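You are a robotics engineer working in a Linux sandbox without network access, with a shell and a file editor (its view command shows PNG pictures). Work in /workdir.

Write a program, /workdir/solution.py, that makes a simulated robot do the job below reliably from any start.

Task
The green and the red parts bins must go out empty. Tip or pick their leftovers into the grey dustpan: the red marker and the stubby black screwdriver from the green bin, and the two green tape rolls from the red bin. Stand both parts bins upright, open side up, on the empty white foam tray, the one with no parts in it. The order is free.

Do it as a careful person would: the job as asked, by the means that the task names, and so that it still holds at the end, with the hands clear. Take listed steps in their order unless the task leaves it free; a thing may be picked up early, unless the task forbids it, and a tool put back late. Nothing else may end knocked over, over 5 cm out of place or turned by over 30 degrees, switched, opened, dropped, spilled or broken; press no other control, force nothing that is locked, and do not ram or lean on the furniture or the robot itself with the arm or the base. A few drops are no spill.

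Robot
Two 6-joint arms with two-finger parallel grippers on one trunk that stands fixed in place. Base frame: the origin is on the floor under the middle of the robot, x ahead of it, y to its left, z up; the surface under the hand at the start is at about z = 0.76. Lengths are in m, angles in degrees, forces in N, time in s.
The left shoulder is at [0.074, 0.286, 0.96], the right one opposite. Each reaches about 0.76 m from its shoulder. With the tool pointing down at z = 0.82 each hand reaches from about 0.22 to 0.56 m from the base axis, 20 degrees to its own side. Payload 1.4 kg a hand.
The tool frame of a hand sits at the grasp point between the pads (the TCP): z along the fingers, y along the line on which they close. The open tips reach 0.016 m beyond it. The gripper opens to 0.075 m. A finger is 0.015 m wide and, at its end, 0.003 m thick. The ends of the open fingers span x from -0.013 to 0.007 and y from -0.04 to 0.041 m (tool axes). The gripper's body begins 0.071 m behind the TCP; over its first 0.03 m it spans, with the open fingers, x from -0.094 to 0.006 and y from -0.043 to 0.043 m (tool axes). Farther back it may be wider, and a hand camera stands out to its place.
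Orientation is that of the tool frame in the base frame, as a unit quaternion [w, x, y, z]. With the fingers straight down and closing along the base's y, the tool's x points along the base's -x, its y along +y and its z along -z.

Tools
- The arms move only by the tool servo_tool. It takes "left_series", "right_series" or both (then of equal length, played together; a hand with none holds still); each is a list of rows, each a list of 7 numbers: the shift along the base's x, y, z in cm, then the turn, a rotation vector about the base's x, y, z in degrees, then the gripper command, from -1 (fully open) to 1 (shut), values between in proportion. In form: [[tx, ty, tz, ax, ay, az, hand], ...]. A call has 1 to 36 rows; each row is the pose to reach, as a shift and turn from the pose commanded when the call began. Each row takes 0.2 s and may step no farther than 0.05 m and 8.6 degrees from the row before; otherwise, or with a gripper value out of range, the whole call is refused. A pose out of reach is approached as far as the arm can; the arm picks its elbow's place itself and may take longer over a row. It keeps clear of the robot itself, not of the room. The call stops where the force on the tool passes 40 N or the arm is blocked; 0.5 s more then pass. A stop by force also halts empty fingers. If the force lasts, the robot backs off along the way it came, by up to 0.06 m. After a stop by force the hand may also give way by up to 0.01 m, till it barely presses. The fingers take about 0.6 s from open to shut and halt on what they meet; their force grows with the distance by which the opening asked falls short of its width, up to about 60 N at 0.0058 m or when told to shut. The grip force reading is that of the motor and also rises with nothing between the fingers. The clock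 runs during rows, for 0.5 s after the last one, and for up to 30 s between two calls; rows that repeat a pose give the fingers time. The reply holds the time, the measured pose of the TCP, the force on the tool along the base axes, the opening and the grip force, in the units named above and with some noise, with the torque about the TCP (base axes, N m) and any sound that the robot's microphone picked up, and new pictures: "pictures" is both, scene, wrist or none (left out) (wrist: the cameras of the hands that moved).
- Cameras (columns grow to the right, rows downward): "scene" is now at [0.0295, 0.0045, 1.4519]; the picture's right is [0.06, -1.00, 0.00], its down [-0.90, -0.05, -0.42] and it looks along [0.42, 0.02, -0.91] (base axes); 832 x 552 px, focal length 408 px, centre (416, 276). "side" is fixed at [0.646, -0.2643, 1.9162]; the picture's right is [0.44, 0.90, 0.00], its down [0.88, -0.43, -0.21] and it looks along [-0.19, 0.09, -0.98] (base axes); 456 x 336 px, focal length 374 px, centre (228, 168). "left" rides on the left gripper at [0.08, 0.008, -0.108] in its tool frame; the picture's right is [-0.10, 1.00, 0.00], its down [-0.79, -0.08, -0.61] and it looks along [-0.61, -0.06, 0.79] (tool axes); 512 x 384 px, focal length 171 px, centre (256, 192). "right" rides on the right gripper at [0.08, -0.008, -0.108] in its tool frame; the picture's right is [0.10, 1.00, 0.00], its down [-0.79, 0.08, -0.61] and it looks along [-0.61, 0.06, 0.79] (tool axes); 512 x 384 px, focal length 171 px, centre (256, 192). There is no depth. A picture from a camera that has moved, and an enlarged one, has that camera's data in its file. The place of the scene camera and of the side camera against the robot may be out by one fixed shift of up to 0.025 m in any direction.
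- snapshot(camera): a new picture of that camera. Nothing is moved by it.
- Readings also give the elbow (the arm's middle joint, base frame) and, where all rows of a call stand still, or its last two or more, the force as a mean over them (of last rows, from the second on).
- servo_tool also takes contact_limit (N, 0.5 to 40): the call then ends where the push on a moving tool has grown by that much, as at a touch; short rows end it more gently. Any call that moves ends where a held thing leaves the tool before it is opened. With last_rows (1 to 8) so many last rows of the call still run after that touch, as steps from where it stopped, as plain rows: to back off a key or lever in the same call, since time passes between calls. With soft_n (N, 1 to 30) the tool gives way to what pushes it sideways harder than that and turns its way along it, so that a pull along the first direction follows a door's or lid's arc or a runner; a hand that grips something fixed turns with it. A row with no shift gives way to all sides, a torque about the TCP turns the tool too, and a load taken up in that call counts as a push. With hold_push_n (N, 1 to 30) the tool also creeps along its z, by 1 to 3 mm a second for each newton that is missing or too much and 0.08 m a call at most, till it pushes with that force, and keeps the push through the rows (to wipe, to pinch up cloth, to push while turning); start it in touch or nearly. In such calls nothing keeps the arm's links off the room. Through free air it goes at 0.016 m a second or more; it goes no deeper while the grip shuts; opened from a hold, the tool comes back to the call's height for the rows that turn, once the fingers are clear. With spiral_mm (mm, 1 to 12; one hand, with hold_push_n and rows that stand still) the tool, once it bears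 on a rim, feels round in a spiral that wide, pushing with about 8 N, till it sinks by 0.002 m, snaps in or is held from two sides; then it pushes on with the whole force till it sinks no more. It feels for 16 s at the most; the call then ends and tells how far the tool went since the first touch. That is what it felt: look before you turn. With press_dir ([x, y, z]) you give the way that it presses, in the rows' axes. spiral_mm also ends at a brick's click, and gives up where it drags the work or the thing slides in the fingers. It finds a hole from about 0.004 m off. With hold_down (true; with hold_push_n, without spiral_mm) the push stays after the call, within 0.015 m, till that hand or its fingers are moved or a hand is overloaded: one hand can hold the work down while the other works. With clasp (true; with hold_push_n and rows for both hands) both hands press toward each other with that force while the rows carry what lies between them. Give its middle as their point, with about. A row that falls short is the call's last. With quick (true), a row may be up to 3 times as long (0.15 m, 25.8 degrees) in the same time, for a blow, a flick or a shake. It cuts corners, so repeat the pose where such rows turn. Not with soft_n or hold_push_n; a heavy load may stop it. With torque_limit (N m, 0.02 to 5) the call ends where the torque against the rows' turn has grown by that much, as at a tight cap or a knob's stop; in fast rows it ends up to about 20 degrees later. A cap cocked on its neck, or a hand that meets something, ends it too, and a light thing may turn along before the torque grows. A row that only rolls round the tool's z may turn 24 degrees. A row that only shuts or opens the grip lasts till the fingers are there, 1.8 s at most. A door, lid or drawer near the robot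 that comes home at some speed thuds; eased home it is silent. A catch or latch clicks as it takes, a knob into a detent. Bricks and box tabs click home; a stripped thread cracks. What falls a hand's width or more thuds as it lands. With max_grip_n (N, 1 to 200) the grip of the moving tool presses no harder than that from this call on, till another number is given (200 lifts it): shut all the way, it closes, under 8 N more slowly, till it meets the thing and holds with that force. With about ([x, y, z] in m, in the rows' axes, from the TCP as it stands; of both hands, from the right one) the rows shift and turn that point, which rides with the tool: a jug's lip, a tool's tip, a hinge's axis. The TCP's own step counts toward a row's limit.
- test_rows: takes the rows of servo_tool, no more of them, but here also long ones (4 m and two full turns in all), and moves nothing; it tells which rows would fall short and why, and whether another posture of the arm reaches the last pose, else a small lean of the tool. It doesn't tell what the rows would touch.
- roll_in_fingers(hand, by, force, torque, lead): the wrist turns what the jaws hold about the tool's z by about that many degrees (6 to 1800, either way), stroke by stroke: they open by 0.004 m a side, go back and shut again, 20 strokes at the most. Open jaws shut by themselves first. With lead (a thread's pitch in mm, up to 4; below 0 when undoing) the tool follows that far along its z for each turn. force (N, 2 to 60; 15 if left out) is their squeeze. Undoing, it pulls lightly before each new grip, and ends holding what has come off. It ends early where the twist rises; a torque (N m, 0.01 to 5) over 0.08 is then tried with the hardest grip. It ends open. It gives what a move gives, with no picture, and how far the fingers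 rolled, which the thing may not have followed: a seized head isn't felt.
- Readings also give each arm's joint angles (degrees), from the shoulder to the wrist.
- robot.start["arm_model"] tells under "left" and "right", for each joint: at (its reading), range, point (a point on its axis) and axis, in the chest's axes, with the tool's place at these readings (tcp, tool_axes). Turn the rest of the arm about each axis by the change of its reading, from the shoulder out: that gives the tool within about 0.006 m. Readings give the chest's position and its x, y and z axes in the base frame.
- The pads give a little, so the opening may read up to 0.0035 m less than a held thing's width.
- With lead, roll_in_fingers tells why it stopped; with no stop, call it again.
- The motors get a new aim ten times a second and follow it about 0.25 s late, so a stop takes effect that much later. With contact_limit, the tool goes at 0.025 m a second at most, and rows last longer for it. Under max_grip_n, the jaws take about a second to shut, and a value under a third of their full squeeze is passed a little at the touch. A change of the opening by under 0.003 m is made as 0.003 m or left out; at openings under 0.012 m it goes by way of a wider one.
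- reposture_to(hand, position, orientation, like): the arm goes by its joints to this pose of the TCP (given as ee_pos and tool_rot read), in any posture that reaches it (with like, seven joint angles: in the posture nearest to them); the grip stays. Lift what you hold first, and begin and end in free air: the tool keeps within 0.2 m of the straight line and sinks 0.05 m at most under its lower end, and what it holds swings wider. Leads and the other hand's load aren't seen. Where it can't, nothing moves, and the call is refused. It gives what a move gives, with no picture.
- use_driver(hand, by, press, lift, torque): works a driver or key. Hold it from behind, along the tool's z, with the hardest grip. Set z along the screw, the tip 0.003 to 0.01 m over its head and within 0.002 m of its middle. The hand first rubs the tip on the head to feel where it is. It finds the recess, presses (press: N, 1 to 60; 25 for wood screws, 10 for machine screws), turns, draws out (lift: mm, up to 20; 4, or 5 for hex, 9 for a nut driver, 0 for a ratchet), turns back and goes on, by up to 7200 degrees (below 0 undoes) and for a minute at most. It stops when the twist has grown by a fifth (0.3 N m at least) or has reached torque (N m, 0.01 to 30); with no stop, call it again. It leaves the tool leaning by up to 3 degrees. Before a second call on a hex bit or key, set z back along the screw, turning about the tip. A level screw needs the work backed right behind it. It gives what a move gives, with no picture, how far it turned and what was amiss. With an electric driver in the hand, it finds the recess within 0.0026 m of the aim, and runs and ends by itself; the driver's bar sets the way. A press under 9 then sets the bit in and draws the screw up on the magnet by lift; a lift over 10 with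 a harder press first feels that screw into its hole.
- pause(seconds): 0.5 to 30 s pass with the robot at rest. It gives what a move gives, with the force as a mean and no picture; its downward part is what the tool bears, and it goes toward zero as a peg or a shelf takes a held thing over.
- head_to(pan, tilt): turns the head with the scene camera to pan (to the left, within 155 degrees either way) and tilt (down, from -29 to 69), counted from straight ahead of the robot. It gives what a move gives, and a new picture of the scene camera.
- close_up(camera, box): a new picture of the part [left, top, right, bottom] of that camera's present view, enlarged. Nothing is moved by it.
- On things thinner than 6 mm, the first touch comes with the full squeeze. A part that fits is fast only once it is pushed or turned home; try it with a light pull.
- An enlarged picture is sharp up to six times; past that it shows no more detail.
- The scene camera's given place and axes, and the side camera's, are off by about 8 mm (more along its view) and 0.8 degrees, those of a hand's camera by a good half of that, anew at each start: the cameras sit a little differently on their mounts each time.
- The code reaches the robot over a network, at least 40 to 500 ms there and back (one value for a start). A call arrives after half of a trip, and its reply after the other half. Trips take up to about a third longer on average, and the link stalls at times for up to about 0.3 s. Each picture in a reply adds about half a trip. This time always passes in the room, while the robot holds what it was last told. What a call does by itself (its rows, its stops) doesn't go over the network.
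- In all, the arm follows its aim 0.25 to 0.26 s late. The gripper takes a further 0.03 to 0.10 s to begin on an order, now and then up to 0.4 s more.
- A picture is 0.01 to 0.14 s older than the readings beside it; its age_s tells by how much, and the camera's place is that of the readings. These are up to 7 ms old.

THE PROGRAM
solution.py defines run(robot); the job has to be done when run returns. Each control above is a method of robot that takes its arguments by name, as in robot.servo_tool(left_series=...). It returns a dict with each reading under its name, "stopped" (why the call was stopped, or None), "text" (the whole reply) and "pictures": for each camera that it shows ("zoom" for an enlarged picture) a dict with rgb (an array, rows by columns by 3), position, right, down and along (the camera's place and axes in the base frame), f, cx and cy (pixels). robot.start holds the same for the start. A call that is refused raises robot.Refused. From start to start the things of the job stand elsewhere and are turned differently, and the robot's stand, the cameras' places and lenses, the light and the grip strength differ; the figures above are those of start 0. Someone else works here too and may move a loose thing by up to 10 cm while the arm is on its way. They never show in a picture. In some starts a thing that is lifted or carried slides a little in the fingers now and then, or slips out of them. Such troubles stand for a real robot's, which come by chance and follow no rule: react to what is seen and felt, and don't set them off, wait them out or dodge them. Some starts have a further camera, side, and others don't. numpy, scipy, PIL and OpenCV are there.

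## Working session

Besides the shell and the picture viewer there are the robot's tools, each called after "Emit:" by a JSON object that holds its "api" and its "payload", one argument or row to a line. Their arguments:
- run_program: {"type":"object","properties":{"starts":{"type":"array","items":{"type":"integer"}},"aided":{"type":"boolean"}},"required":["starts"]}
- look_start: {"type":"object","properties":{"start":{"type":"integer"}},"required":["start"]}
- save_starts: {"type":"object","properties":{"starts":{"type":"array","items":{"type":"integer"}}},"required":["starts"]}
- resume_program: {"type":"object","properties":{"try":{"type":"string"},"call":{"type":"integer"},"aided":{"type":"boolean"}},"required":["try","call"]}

Start 0 reads:
t: 0.0
left_ee_pos: [0.2671, 0.0593, 1.0153]
left_tool_rot: [0.004, 0.002, 1.0, 0.0]
left_contact_force: [-0.4, 0.2, -0.3]
left_wrist_torque: [-0.01, 0.0, -0.01]
left_width: 0.075
left_grasp_force: 0.0
left_joint angles: [43.9, 17.2, 0.0, 76.5, 85.9, 90.3, 43.7]
left_elbow: [0.1311, 0.232, 1.212]
right_ee_pos: [0.2908, -0.2647, 1.0146]
right_tool_rot: [-0.001, 0.0, 1.0, 0.003]
right_contact_force: [-0.4, -0.1, -0.1]
right_wrist_torque: [-0.01, 0.02, 0.0]
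right_width: 0.075
right_grasp_force: 0.1
right_joint angles: [7.1, 1.6, 0.0, 95.2, 83.4, 89.6, 7.1]
right_elbow: [0.087, -0.297, 1.2241]
chest position: [0.0001, -0.0, 0.9602]
chest axes: [[1.0, -0.0002, 0.0], [0.0002, 1.0, 0.0], [0.0, 0.0, 1.0]]
head pan, tilt: [3.4, 65.0]
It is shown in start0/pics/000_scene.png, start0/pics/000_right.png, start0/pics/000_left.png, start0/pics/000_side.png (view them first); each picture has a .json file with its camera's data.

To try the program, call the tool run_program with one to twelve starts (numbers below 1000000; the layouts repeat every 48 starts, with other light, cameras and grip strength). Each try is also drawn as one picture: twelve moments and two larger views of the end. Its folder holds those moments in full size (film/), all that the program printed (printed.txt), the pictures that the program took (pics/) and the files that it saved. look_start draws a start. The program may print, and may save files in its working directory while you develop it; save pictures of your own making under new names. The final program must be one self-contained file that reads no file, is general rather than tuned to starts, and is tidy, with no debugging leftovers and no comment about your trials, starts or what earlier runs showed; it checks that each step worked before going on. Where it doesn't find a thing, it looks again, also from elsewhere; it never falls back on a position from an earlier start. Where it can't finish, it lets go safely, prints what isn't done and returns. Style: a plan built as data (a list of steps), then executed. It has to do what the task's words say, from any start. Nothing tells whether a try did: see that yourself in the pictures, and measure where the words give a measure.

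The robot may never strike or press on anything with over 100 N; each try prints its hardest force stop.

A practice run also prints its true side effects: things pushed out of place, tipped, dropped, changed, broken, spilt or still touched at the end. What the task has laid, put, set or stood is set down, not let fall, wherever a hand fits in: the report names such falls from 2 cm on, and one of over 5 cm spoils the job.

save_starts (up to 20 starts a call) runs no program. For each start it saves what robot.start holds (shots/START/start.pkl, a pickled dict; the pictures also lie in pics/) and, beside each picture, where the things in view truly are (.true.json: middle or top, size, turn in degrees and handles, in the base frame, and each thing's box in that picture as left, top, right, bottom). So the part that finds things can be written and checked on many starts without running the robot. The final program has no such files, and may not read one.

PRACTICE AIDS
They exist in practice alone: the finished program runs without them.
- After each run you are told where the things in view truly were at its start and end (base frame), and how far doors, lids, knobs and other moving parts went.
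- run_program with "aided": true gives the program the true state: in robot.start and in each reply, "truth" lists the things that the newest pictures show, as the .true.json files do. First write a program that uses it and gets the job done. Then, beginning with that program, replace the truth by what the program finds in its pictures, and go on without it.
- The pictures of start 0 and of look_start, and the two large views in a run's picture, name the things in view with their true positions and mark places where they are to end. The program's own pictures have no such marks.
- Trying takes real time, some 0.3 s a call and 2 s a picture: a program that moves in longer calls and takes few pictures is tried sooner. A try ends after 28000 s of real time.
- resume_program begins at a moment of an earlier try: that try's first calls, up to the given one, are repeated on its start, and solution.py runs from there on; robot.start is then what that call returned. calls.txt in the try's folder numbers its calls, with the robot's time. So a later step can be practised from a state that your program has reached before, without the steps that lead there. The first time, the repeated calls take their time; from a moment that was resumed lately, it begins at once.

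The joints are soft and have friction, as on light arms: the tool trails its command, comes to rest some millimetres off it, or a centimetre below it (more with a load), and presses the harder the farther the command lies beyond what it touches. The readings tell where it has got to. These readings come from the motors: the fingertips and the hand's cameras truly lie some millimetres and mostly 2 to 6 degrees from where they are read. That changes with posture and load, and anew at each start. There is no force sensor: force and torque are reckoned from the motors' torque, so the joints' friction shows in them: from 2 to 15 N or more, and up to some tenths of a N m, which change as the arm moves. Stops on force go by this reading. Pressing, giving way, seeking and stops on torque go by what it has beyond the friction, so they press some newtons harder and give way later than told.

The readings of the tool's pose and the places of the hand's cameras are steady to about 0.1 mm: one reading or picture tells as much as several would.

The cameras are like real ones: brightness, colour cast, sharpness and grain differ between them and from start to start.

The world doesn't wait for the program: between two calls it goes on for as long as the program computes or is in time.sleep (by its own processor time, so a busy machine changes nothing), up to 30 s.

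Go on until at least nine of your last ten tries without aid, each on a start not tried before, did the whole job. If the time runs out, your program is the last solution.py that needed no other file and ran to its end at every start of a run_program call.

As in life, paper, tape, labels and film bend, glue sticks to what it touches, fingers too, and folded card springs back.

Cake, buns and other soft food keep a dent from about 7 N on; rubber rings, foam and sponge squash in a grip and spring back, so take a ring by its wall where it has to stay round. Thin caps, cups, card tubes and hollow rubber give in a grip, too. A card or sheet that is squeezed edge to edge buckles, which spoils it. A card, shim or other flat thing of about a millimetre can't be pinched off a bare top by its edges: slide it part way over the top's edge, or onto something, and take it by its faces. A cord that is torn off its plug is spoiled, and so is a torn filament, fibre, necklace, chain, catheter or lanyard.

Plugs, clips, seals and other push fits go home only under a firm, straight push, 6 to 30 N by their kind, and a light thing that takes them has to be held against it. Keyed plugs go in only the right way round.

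```bash
cd /workdir; ls -laR . | head -50; cat start0/pics/*.json; nproc; free -g; python3 -c "import cv2, scipy, numpy; print(cv2.__version__, scipy.__version__, numpy.__version__)"; pip list 2>/dev/null
```

```text
.:
total 16
drwxr-xr-x  4 agent agent 4096 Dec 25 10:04 .
drwxr-xr-x 22 root  root  4096 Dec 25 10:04 ..
drwxr-xr-x  2 agent agent 4096 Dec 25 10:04 pics
drwxr-xr-x  3 agent agent 4096 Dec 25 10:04 start0

./pics:
total 8
drwxr-xr-x 2 agent agent 4096 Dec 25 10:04 .
drwxr-xr-x 4 agent agent 4096 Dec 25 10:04 ..

./start0:
total 12
drwxr-xr-x 3 agent agent 4096 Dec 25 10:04 .
drwxr-xr-x 4 agent agent 4096 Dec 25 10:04 ..
drwxr-xr-x 2 agent agent 4096 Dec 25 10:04 pics

./start0/pics:
total 1528
drwxr-xr-x 2 agent agent   4096 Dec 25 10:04 .
drwxr-xr-x 3 agent agent   4096 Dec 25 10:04 ..
-rw-r--r-- 1 agent agent    198 Jan  1  1970 000_left.json
-rw-r--r-- 1 agent agent 303320 Jan  1  1970 000_left.png
-rw-r--r-- 1 agent agent    199 Jan  1  1970 000_right.json
-rw-r--r-- 1 agent agent 304568 Jan  1  1970 000_right.png
-rw-r--r-- 1 agent agent    198 Jan  1  1970 000_scene.json
-rw-r--r-- 1 agent agent 644106 Jan  1  1970 000_scene.png
-rw-r--r-- 1 agent agent    196 Jan  1  1970 000_side.json
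-rw-r--r-- 1 agent agent 275532 Jan  1  1970 000_side.png
{"position": [0.1868, 0.0673, 1.1226], "right": [0.1018, 0.9948, 0.0011], "down": [0.7824, -0.0807, 0.6175], "along": [0.6144, -0.062, -0.7865], "f": 170.9, "cx": 256.0, "cy": 192.0, "age_s": 0.124}{"position": [0.2107, -0.2734, 1.1224], "right": [-0.0971, 0.9952, 0.0074], "down": [0.7887, 0.0724, 0.6105], "along": [0.6071, 0.0651, -0.7919], "f": 170.9, "cx": 256.0, "cy": 192.0, "age_s": 0.108}{"position": [0.0295, 0.0045, 1.4519], "right": [0.0586, -0.9983, 0.0], "down": [-0.9048, -0.0531, -0.4225], "along": [0.4218, 0.0248, -0.9064], "f": 407.7, "cx": 416.0, "cy": 276.0, "age_s": 0.114}{"position": [0.646, -0.2643, 1.9162], "right": [0.4415, 0.8973, 0.0], "down": [0.8776, -0.4318, -0.2083], "along": [-0.1869, 0.092, -0.9781], "f": 373.6, "cx": 228.0, "cy": 168.0, "age_s": 0.128}2
               total        used        free      shared  buff/cache   available
Mem:               3           0           3           0           0           3
Swap:              0           0           0
4.12.0 1.16.1 2.3.5
```

View /workdir/start0/pics/000_scene.png

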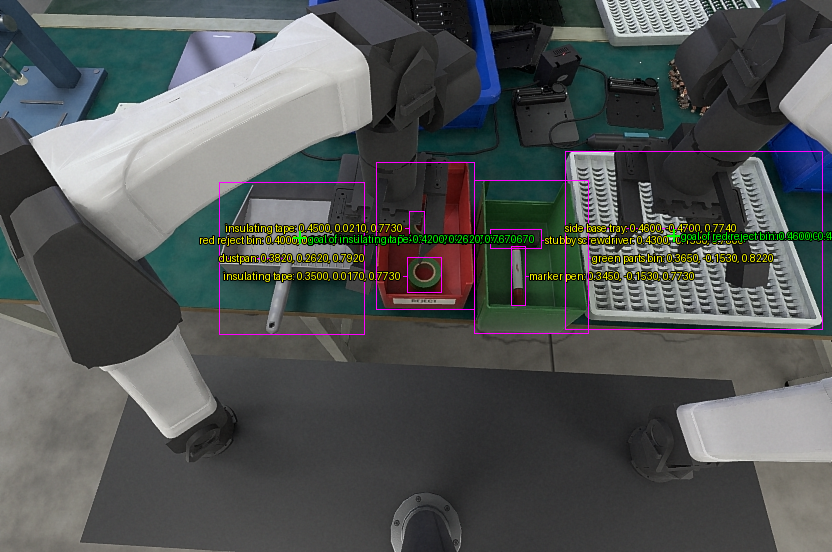

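View /workdir/start0/pics/000_right.png

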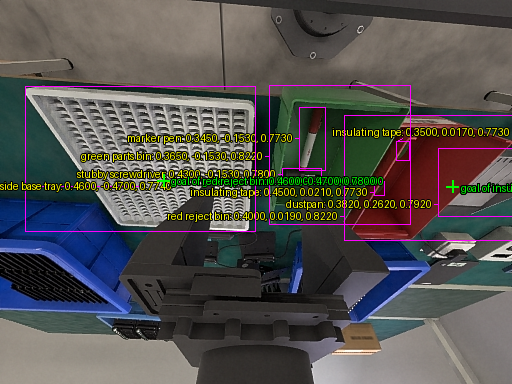

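View /workdir/start0/pics/000_left.png

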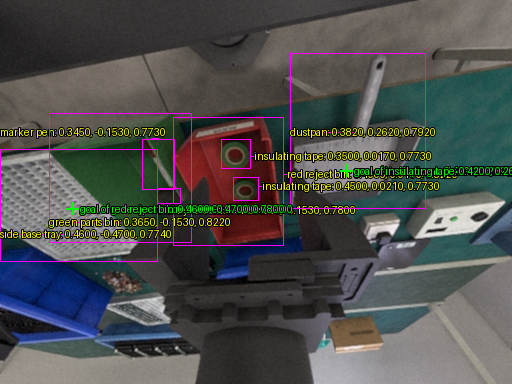

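View /workdir/start0/pics/000_side.png

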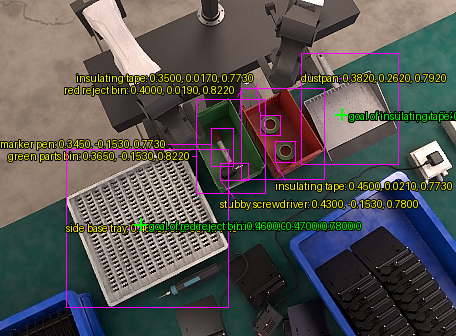

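Emit:
{"api": "save_starts", "payload": {
  "starts": [0,1,2,3,4,5,6,7,8,9,10,11,12,13,14,15,16,17,18,19]
}}

```text
shots/0: start.pkl, pics/000_scene.true.json, pics/000_right.true.json, pics/000_left.true.json, pics/000_side.true.json
shots/1: start.pkl, pics/000_scene.true.json, pics/000_right.true.json, pics/000_left.true.json, pics/000_side.true.json
shots/2: start.pkl, pics/000_scene.true.json, pics/000_right.true.json, pics/000_left.true.json, pics/000_side.true.json
shots/3: start.pkl, pics/000_scene.true.json, pics/000_right.true.json, pics/000_left.true.json, pics/000_side.true.json
shots/4: start.pkl, pics/000_scene.true.json, pics/000_right.true.json, pics/000_left.true.json, pics/000_side.true.json
shots/5: start.pkl, pics/000_scene.true.json, pics/000_right.true.json, pics/000_left.true.json, pics/000_side.true.json
shots/6: start.pkl, pics/000_scene.true.json, pics/000_right.true.json, pics/000_left.true.json, pics/000_side.true.json
shots/7: start.pkl, pics/000_scene.true.json, pics/000_right.true.json, pics/000_left.true.json, pics/000_side.true.json
shots/8: start.pkl, pics/000_scene.true.json, pics/000_right.true.json, pics/000_left.true.json, pics/000_side.true.json
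shots/9: start.pkl, pics/000_scene.true.json, pics/000_right.true.json, pics/000_left.true.json, pics/000_side.true.json
shots/10: start.pkl, pics/000_scene.true.json, pics/000_right.true.json, pics/000_left.true.json, pics/000_side.true.json
shots/11: start.pkl, pics/000_scene.true.json, pics/000_right.true.json, pics/000_left.true.json, pics/000_side.true.json
shots/12: start.pkl, pics/000_scene.true.json, pics/000_right.true.json, pics/000_left.true.json, pics/000_side.true.json
shots/13: start.pkl, pics/000_scene.true.json, pics/000_right.true.json, pics/000_left.true.json, pics/000_side.true.json
shots/14: start.pkl, pics/000_scene.true.json, pics/000_right.true.json, pics/000_left.true.json, pics/000_side.true.json
shots/15: start.pkl, pics/000_scene.true.json, pics/000_right.true.json, pics/000_left.true.json, pics/000_side.true.json
shots/16: start.pkl, pics/000_scene.true.json, pics/000_right.true.json, pics/000_left.true.json, pics/000_side.true.json
shots/17: start.pkl, pics/000_scene.true.json, pics/000_right.true.json, pics/000_left.true.json, pics/000_side.true.json
shots/18: start.pkl, pics/000_scene.true.json, pics/000_right.true.json, pics/000_left.true.json, pics/000_side.true.json
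shots/19: start.pkl, pics/000_scene.true.json, pics/000_right.true.json, pics/000_left.true.json, pics/000_side.true.json
```

```bash
cd /workdir; ls shots/0 shots/0/pics; cat shots/0/pics/000_scene.true.json; echo; python3 -c "
import pickle
s=pickle.load(open('shots/0/start.pkl','rb'))
for k,v in s.items():
    if k=='pictures':
        for c,p in v.items(): print(c,{kk:(vv if kk!='rgb' else vv.shape) for kk,vv in p.items()})
    else: print(k,':',v)
"
```

```text
shots/0:
pics
start.pkl

shots/0/pics:
000_left.json
000_left.png
000_left.true.json
000_right.json
000_right.png
000_right.true.json
000_scene.json
000_scene.png
000_scene.true.json
000_side.json
000_side.png
000_side.true.json
{"time_s": 0.0, "things": [{"name": "stubby screwdriver", "centre": [0.43, -0.153, 0.78], "size": [0.095, 0.036, 0.033], "yaw": 90.0, "tilt": 0, "foot_top_z": [0.764, 0.797], "handles": [[0.43, -0.179, 0.78]], "box": [490, 229, 541, 248]}, {"name": "dustpan", "centre": [0.382, 0.262, 0.792], "size": [0.343, 0.245, 0.064], "yaw": 0.0, "tilt": 0, "foot_top_z": [0.76, 0.824], "handles": [[0.264, 0.262, 0.809]], "box": [219, 182, 364, 334]}, {"name": "marker pen", "centre": [0.345, -0.153, 0.773], "size": [0.135, 0.02, 0.018], "yaw": -180.0, "tilt": 0, "foot_top_z": [0.764, 0.782], "box": [511, 246, 525, 305]}, {"name": "insulating tape", "centre": [0.35, 0.017, 0.773], "size": [0.062, 0.062, 0.019], "yaw": -88.0, "tilt": 0, "foot_top_z": [0.764, 0.783], "box": [407, 257, 441, 292]}, {"name": "insulating tape", "centre": [0.45, 0.021, 0.773], "size": [0.062, 0.062, 0.019], "yaw": -88.0, "tilt": 0, "foot_top_z": [0.764, 0.783], "box": [409, 211, 424, 243]}, {"name": "green parts bin", "centre": [0.365, -0.153, 0.822], "size": [0.15, 0.235, 0.125], "yaw": 90.0, "tilt": 0, "foot_top_z": [0.76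, 0.885], "handles": [[0.479, -0.152, 0.825]], "box": [474, 180, 588, 333]}, {"name": "side base tray", "top": [0.46, -0.47, 0.78], "size": [0.36, 0.33], "yaw": -90.0}, {"name": "red reject bin", "centre": [0.4, 0.019, 0.822], "size": [0.15, 0.235, 0.125], "yaw": -88.0, "tilt": 0, "foot_top_z": [0.76, 0.885], "handles": [[0.286, 0.015, 0.825]], "box": [376, 162, 474, 309]}, {"name": "side base tray", "centre": [0.46, -0.47, 0.774], "size": [0.394, 0.362, 0.028], "yaw": -90.0, "tilt": 0, "foot_top_z": [0.76, 0.788], "box": [565, 151, 822, 329]}]}
stopped : None
text : t: 0.0
left_ee_pos: [0.2671, 0.0593, 1.0153]
left_tool_rot: [0.004, 0.002, 1.0, 0.0]
left_contact_force: [-0.4, 0.2, -0.3]
left_wrist_torque: [-0.01, 0.0, -0.01]
left_width: 0.075
left_grasp_force: 0.0
left_joint angles: [43.9, 17.2, 0.0, 76.5, 85.9, 90.3, 43.7]
left_elbow: [0.1311, 0.232, 1.212]
right_ee_pos: [0.2908, -0.2647, 1.0146]
right_tool_rot: [-0.001, 0.0, 1.0, 0.003]
right_contact_force: [-0.4, -0.1, -0.1]
right_wrist_torque: [-0.01, 0.02, 0.0]
right_width: 0.075
right_grasp_force: 0.1
right_joint angles: [7.1, 1.6, 0.0, 95.2, 83.4, 89.6, 7.1]
right_elbow: [0.087, -0.297, 1.2241]
chest position: [0.0001, -0.0, 0.9602]
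chest axes: [[1.0, -0.0002, 0.0], [0.0002, 1.0, 0.0], [0.0, 0.0, 1.0]]
head pan, tilt: [3.4, 65.0]
t : 0.0
left_ee_pos : [0.2671, 0.0593, 1.0153]
left_tool_rot : [0.004, 0.002, 1.0, 0.0]
left_contact_force : [-0.4, 0.2, -0.3]
left_wrist_torque : [-0.01, 0.0, -0.01]
left_width : 0.075
left_grasp_force : 0.0
left_joint angles : [43.9, 17.2, 0.0, 76.5, 85.9, 90.3, 43.7]
left_elbow : [0.1311, 0.232, 1.212]
right_ee_pos : [0.2908, -0.2647, 1.0146]
right_tool_rot : [-0.001, 0.0, 1.0, 0.003]
right_contact_force : [-0.4, -0.1, -0.1]
right_wrist_torque : [-0.01, 0.02, 0.0]
right_width : 0.075
right_grasp_force : 0.1
right_joint angles : [7.1, 1.6, 0.0, 95.2, 83.4, 89.6, 7.1]
right_elbow : [0.087, -0.297, 1.2241]
chest position : [0.0001, -0.0, 0.9602]
chest axes : [[1.0, -0.0002, 0.0], [0.0002, 1.0, 0.0], [0.0, 0.0, 1.0]]
head pan, tilt : [3.4, 65.0]
scene {'position': array([0.0295, 0.0045, 1.4519]), 'right': array([ 0.0586, -0.9983,  0.    ]), 'down': array([-0.9048, -0.0531, -0.4225]), 'along': array([ 0.4218,  0.0248, -0.9064]), 'f': 407.7, 'cx': 416.0, 'cy': 276.0, 'age_s': 0.114, 'rgb': (552, 832, 3)}
right {'position': array([ 0.2107, -0.2734,  1.1224]), 'right': array([-0.0971,  0.9952,  0.0074]), 'down': array([0.7887, 0.0724, 0.6105]), 'along': array([ 0.6071,  0.0651, -0.7919]), 'f': 170.9, 'cx': 256.0, 'cy': 192.0, 'age_s': 0.108, 'rgb': (384, 512, 3)}
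left {'position': array([0.1868, 0.0673, 1.1226]), 'right': array([0.1018, 0.9948, 0.0011]), 'down': array([ 0.7824, -0.0807,  0.6175]), 'along': array([ 0.6144, -0.062 , -0.7865]), 'f': 170.9, 'cx': 256.0, 'cy': 192.0, 'age_s': 0.124, 'rgb': (384, 512, 3)}
side {'position': array([ 0.646 , -0.2643,  1.9162]), 'right': array([0.4415, 0.8973, 0.    ]), 'down': array([ 0.8776, -0.4318, -0.2083]), 'along': array([-0.1869,  0.092 , -0.9781]), 'f': 373.6, 'cx': 228.0, 'cy': 168.0, 'age_s': 0.128, 'rgb': (336, 456, 3)}
arm_model : {'left': {'at': [43.91, 17.22, 0.0, 76.55, 85.92, 90.26, 43.68], 'range': [[-148.0, 173.0], [-88.0, 118.0], [0.0, 0.0], [2.0, 175.0], [-88.0, 88.0], [2.0, 178.0], [-118.0, 118.0]], 'point': [[0.06, 0.3, -0.0409], [0.0744, 0.2861, 0.0], [0.0744, 0.2861, 0.0], [0.1307, 0.2319, 0.2522], [0.3097, 0.0596, 0.2959], [0.3384, 0.032, 0.2221], [0.3102, 0.0594, 0.1866]], 'axis': [[0.0, 0.0, -1.0], [0.6935, 0.7204, 0.0], [0.0, 0.0, 0.0], [0.6935, 0.7204, 0.0], [0.6935, 0.7204, 0.0], [0.7204, -0.6935, 0.0054], [-0.007, 0.0005, 1.0]], 'slides': [False, False, False, False, False, False, False], 'tcp': [0.2671, 0.0595, 0.0553], 'tool_axes': [[-1.0, 0.0039, -0.007], [0.0039, 1.0, -0.0005], [0.007, -0.0005, -1.0]]}, 'right': {'at': [7.07, 1.56, 0.0, 95.16, 83.36, 89.63, 7.06], 'range': [[-148.0, 173.0], [-88.0, 118.0], [0.0, 0.0], [2.0, 175.0], [-88.0, 88.0], [2.0, 178.0], [-118.0, 118.0]], 'point': [[0.06, -0.3, -0.0409], [0.0798, -0.2975, 0.0], [0.0798, -0.2975, 0.0], [0.087, -0.2966, 0.2639], [0.3354, -0.2658, 0.2948], [0.3745, -0.261, 0.2208], [0.3352, -0.2656, 0.1855]], 'axis': [[0.0, 0.0, 1.0], [-0.123, 0.9924, 0.0], [0.0, 0.0, 0.0], [-0.123, 0.9924, 0.0], [-0.123, 0.9924, 0.0], [-0.9924, -0.123, 0.0014], [-0.0022, 0.0063, -1.0]], 'slides': [False, False, False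, False, False, False, False], 'tcp': [0.291, -0.2648, 0.0546], 'tool_axes': [[-1.0, -0.0001, 0.0022], [0.0, 1.0, 0.0063], [-0.0022, 0.0063, -1.0]]}}
```

Emit:
{"api": "save_starts", "payload": {
  "starts": [20,21,22,23,24,25,26,27,28,29]
}}

```text
shots/20: start.pkl, pics/000_scene.true.json, pics/000_right.true.json, pics/000_left.true.json, pics/000_side.true.json
shots/21: start.pkl, pics/000_scene.true.json, pics/000_right.true.json, pics/000_left.true.json, pics/000_side.true.json
shots/22: start.pkl, pics/000_scene.true.json, pics/000_right.true.json, pics/000_left.true.json, pics/000_side.true.json
shots/23: start.pkl, pics/000_scene.true.json, pics/000_right.true.json, pics/000_left.true.json, pics/000_side.true.json
shots/24: start.pkl, pics/000_scene.true.json, pics/000_right.true.json, pics/000_left.true.json, pics/000_side.true.json
shots/25: start.pkl, pics/000_scene.true.json, pics/000_right.true.json, pics/000_left.true.json, pics/000_side.true.json
shots/26: start.pkl, pics/000_scene.true.json, pics/000_right.true.json, pics/000_left.true.json, pics/000_side.true.json
shots/27: start.pkl, pics/000_scene.true.json, pics/000_right.true.json, pics/000_left.true.json, pics/000_side.true.json
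shots/28: start.pkl, pics/000_scene.true.json, pics/000_right.true.json, pics/000_left.true.json, pics/000_side.true.json
shots/29: start.pkl, pics/000_scene.true.json, pics/000_right.true.json, pics/000_left.true.json, pics/000_side.true.json
```

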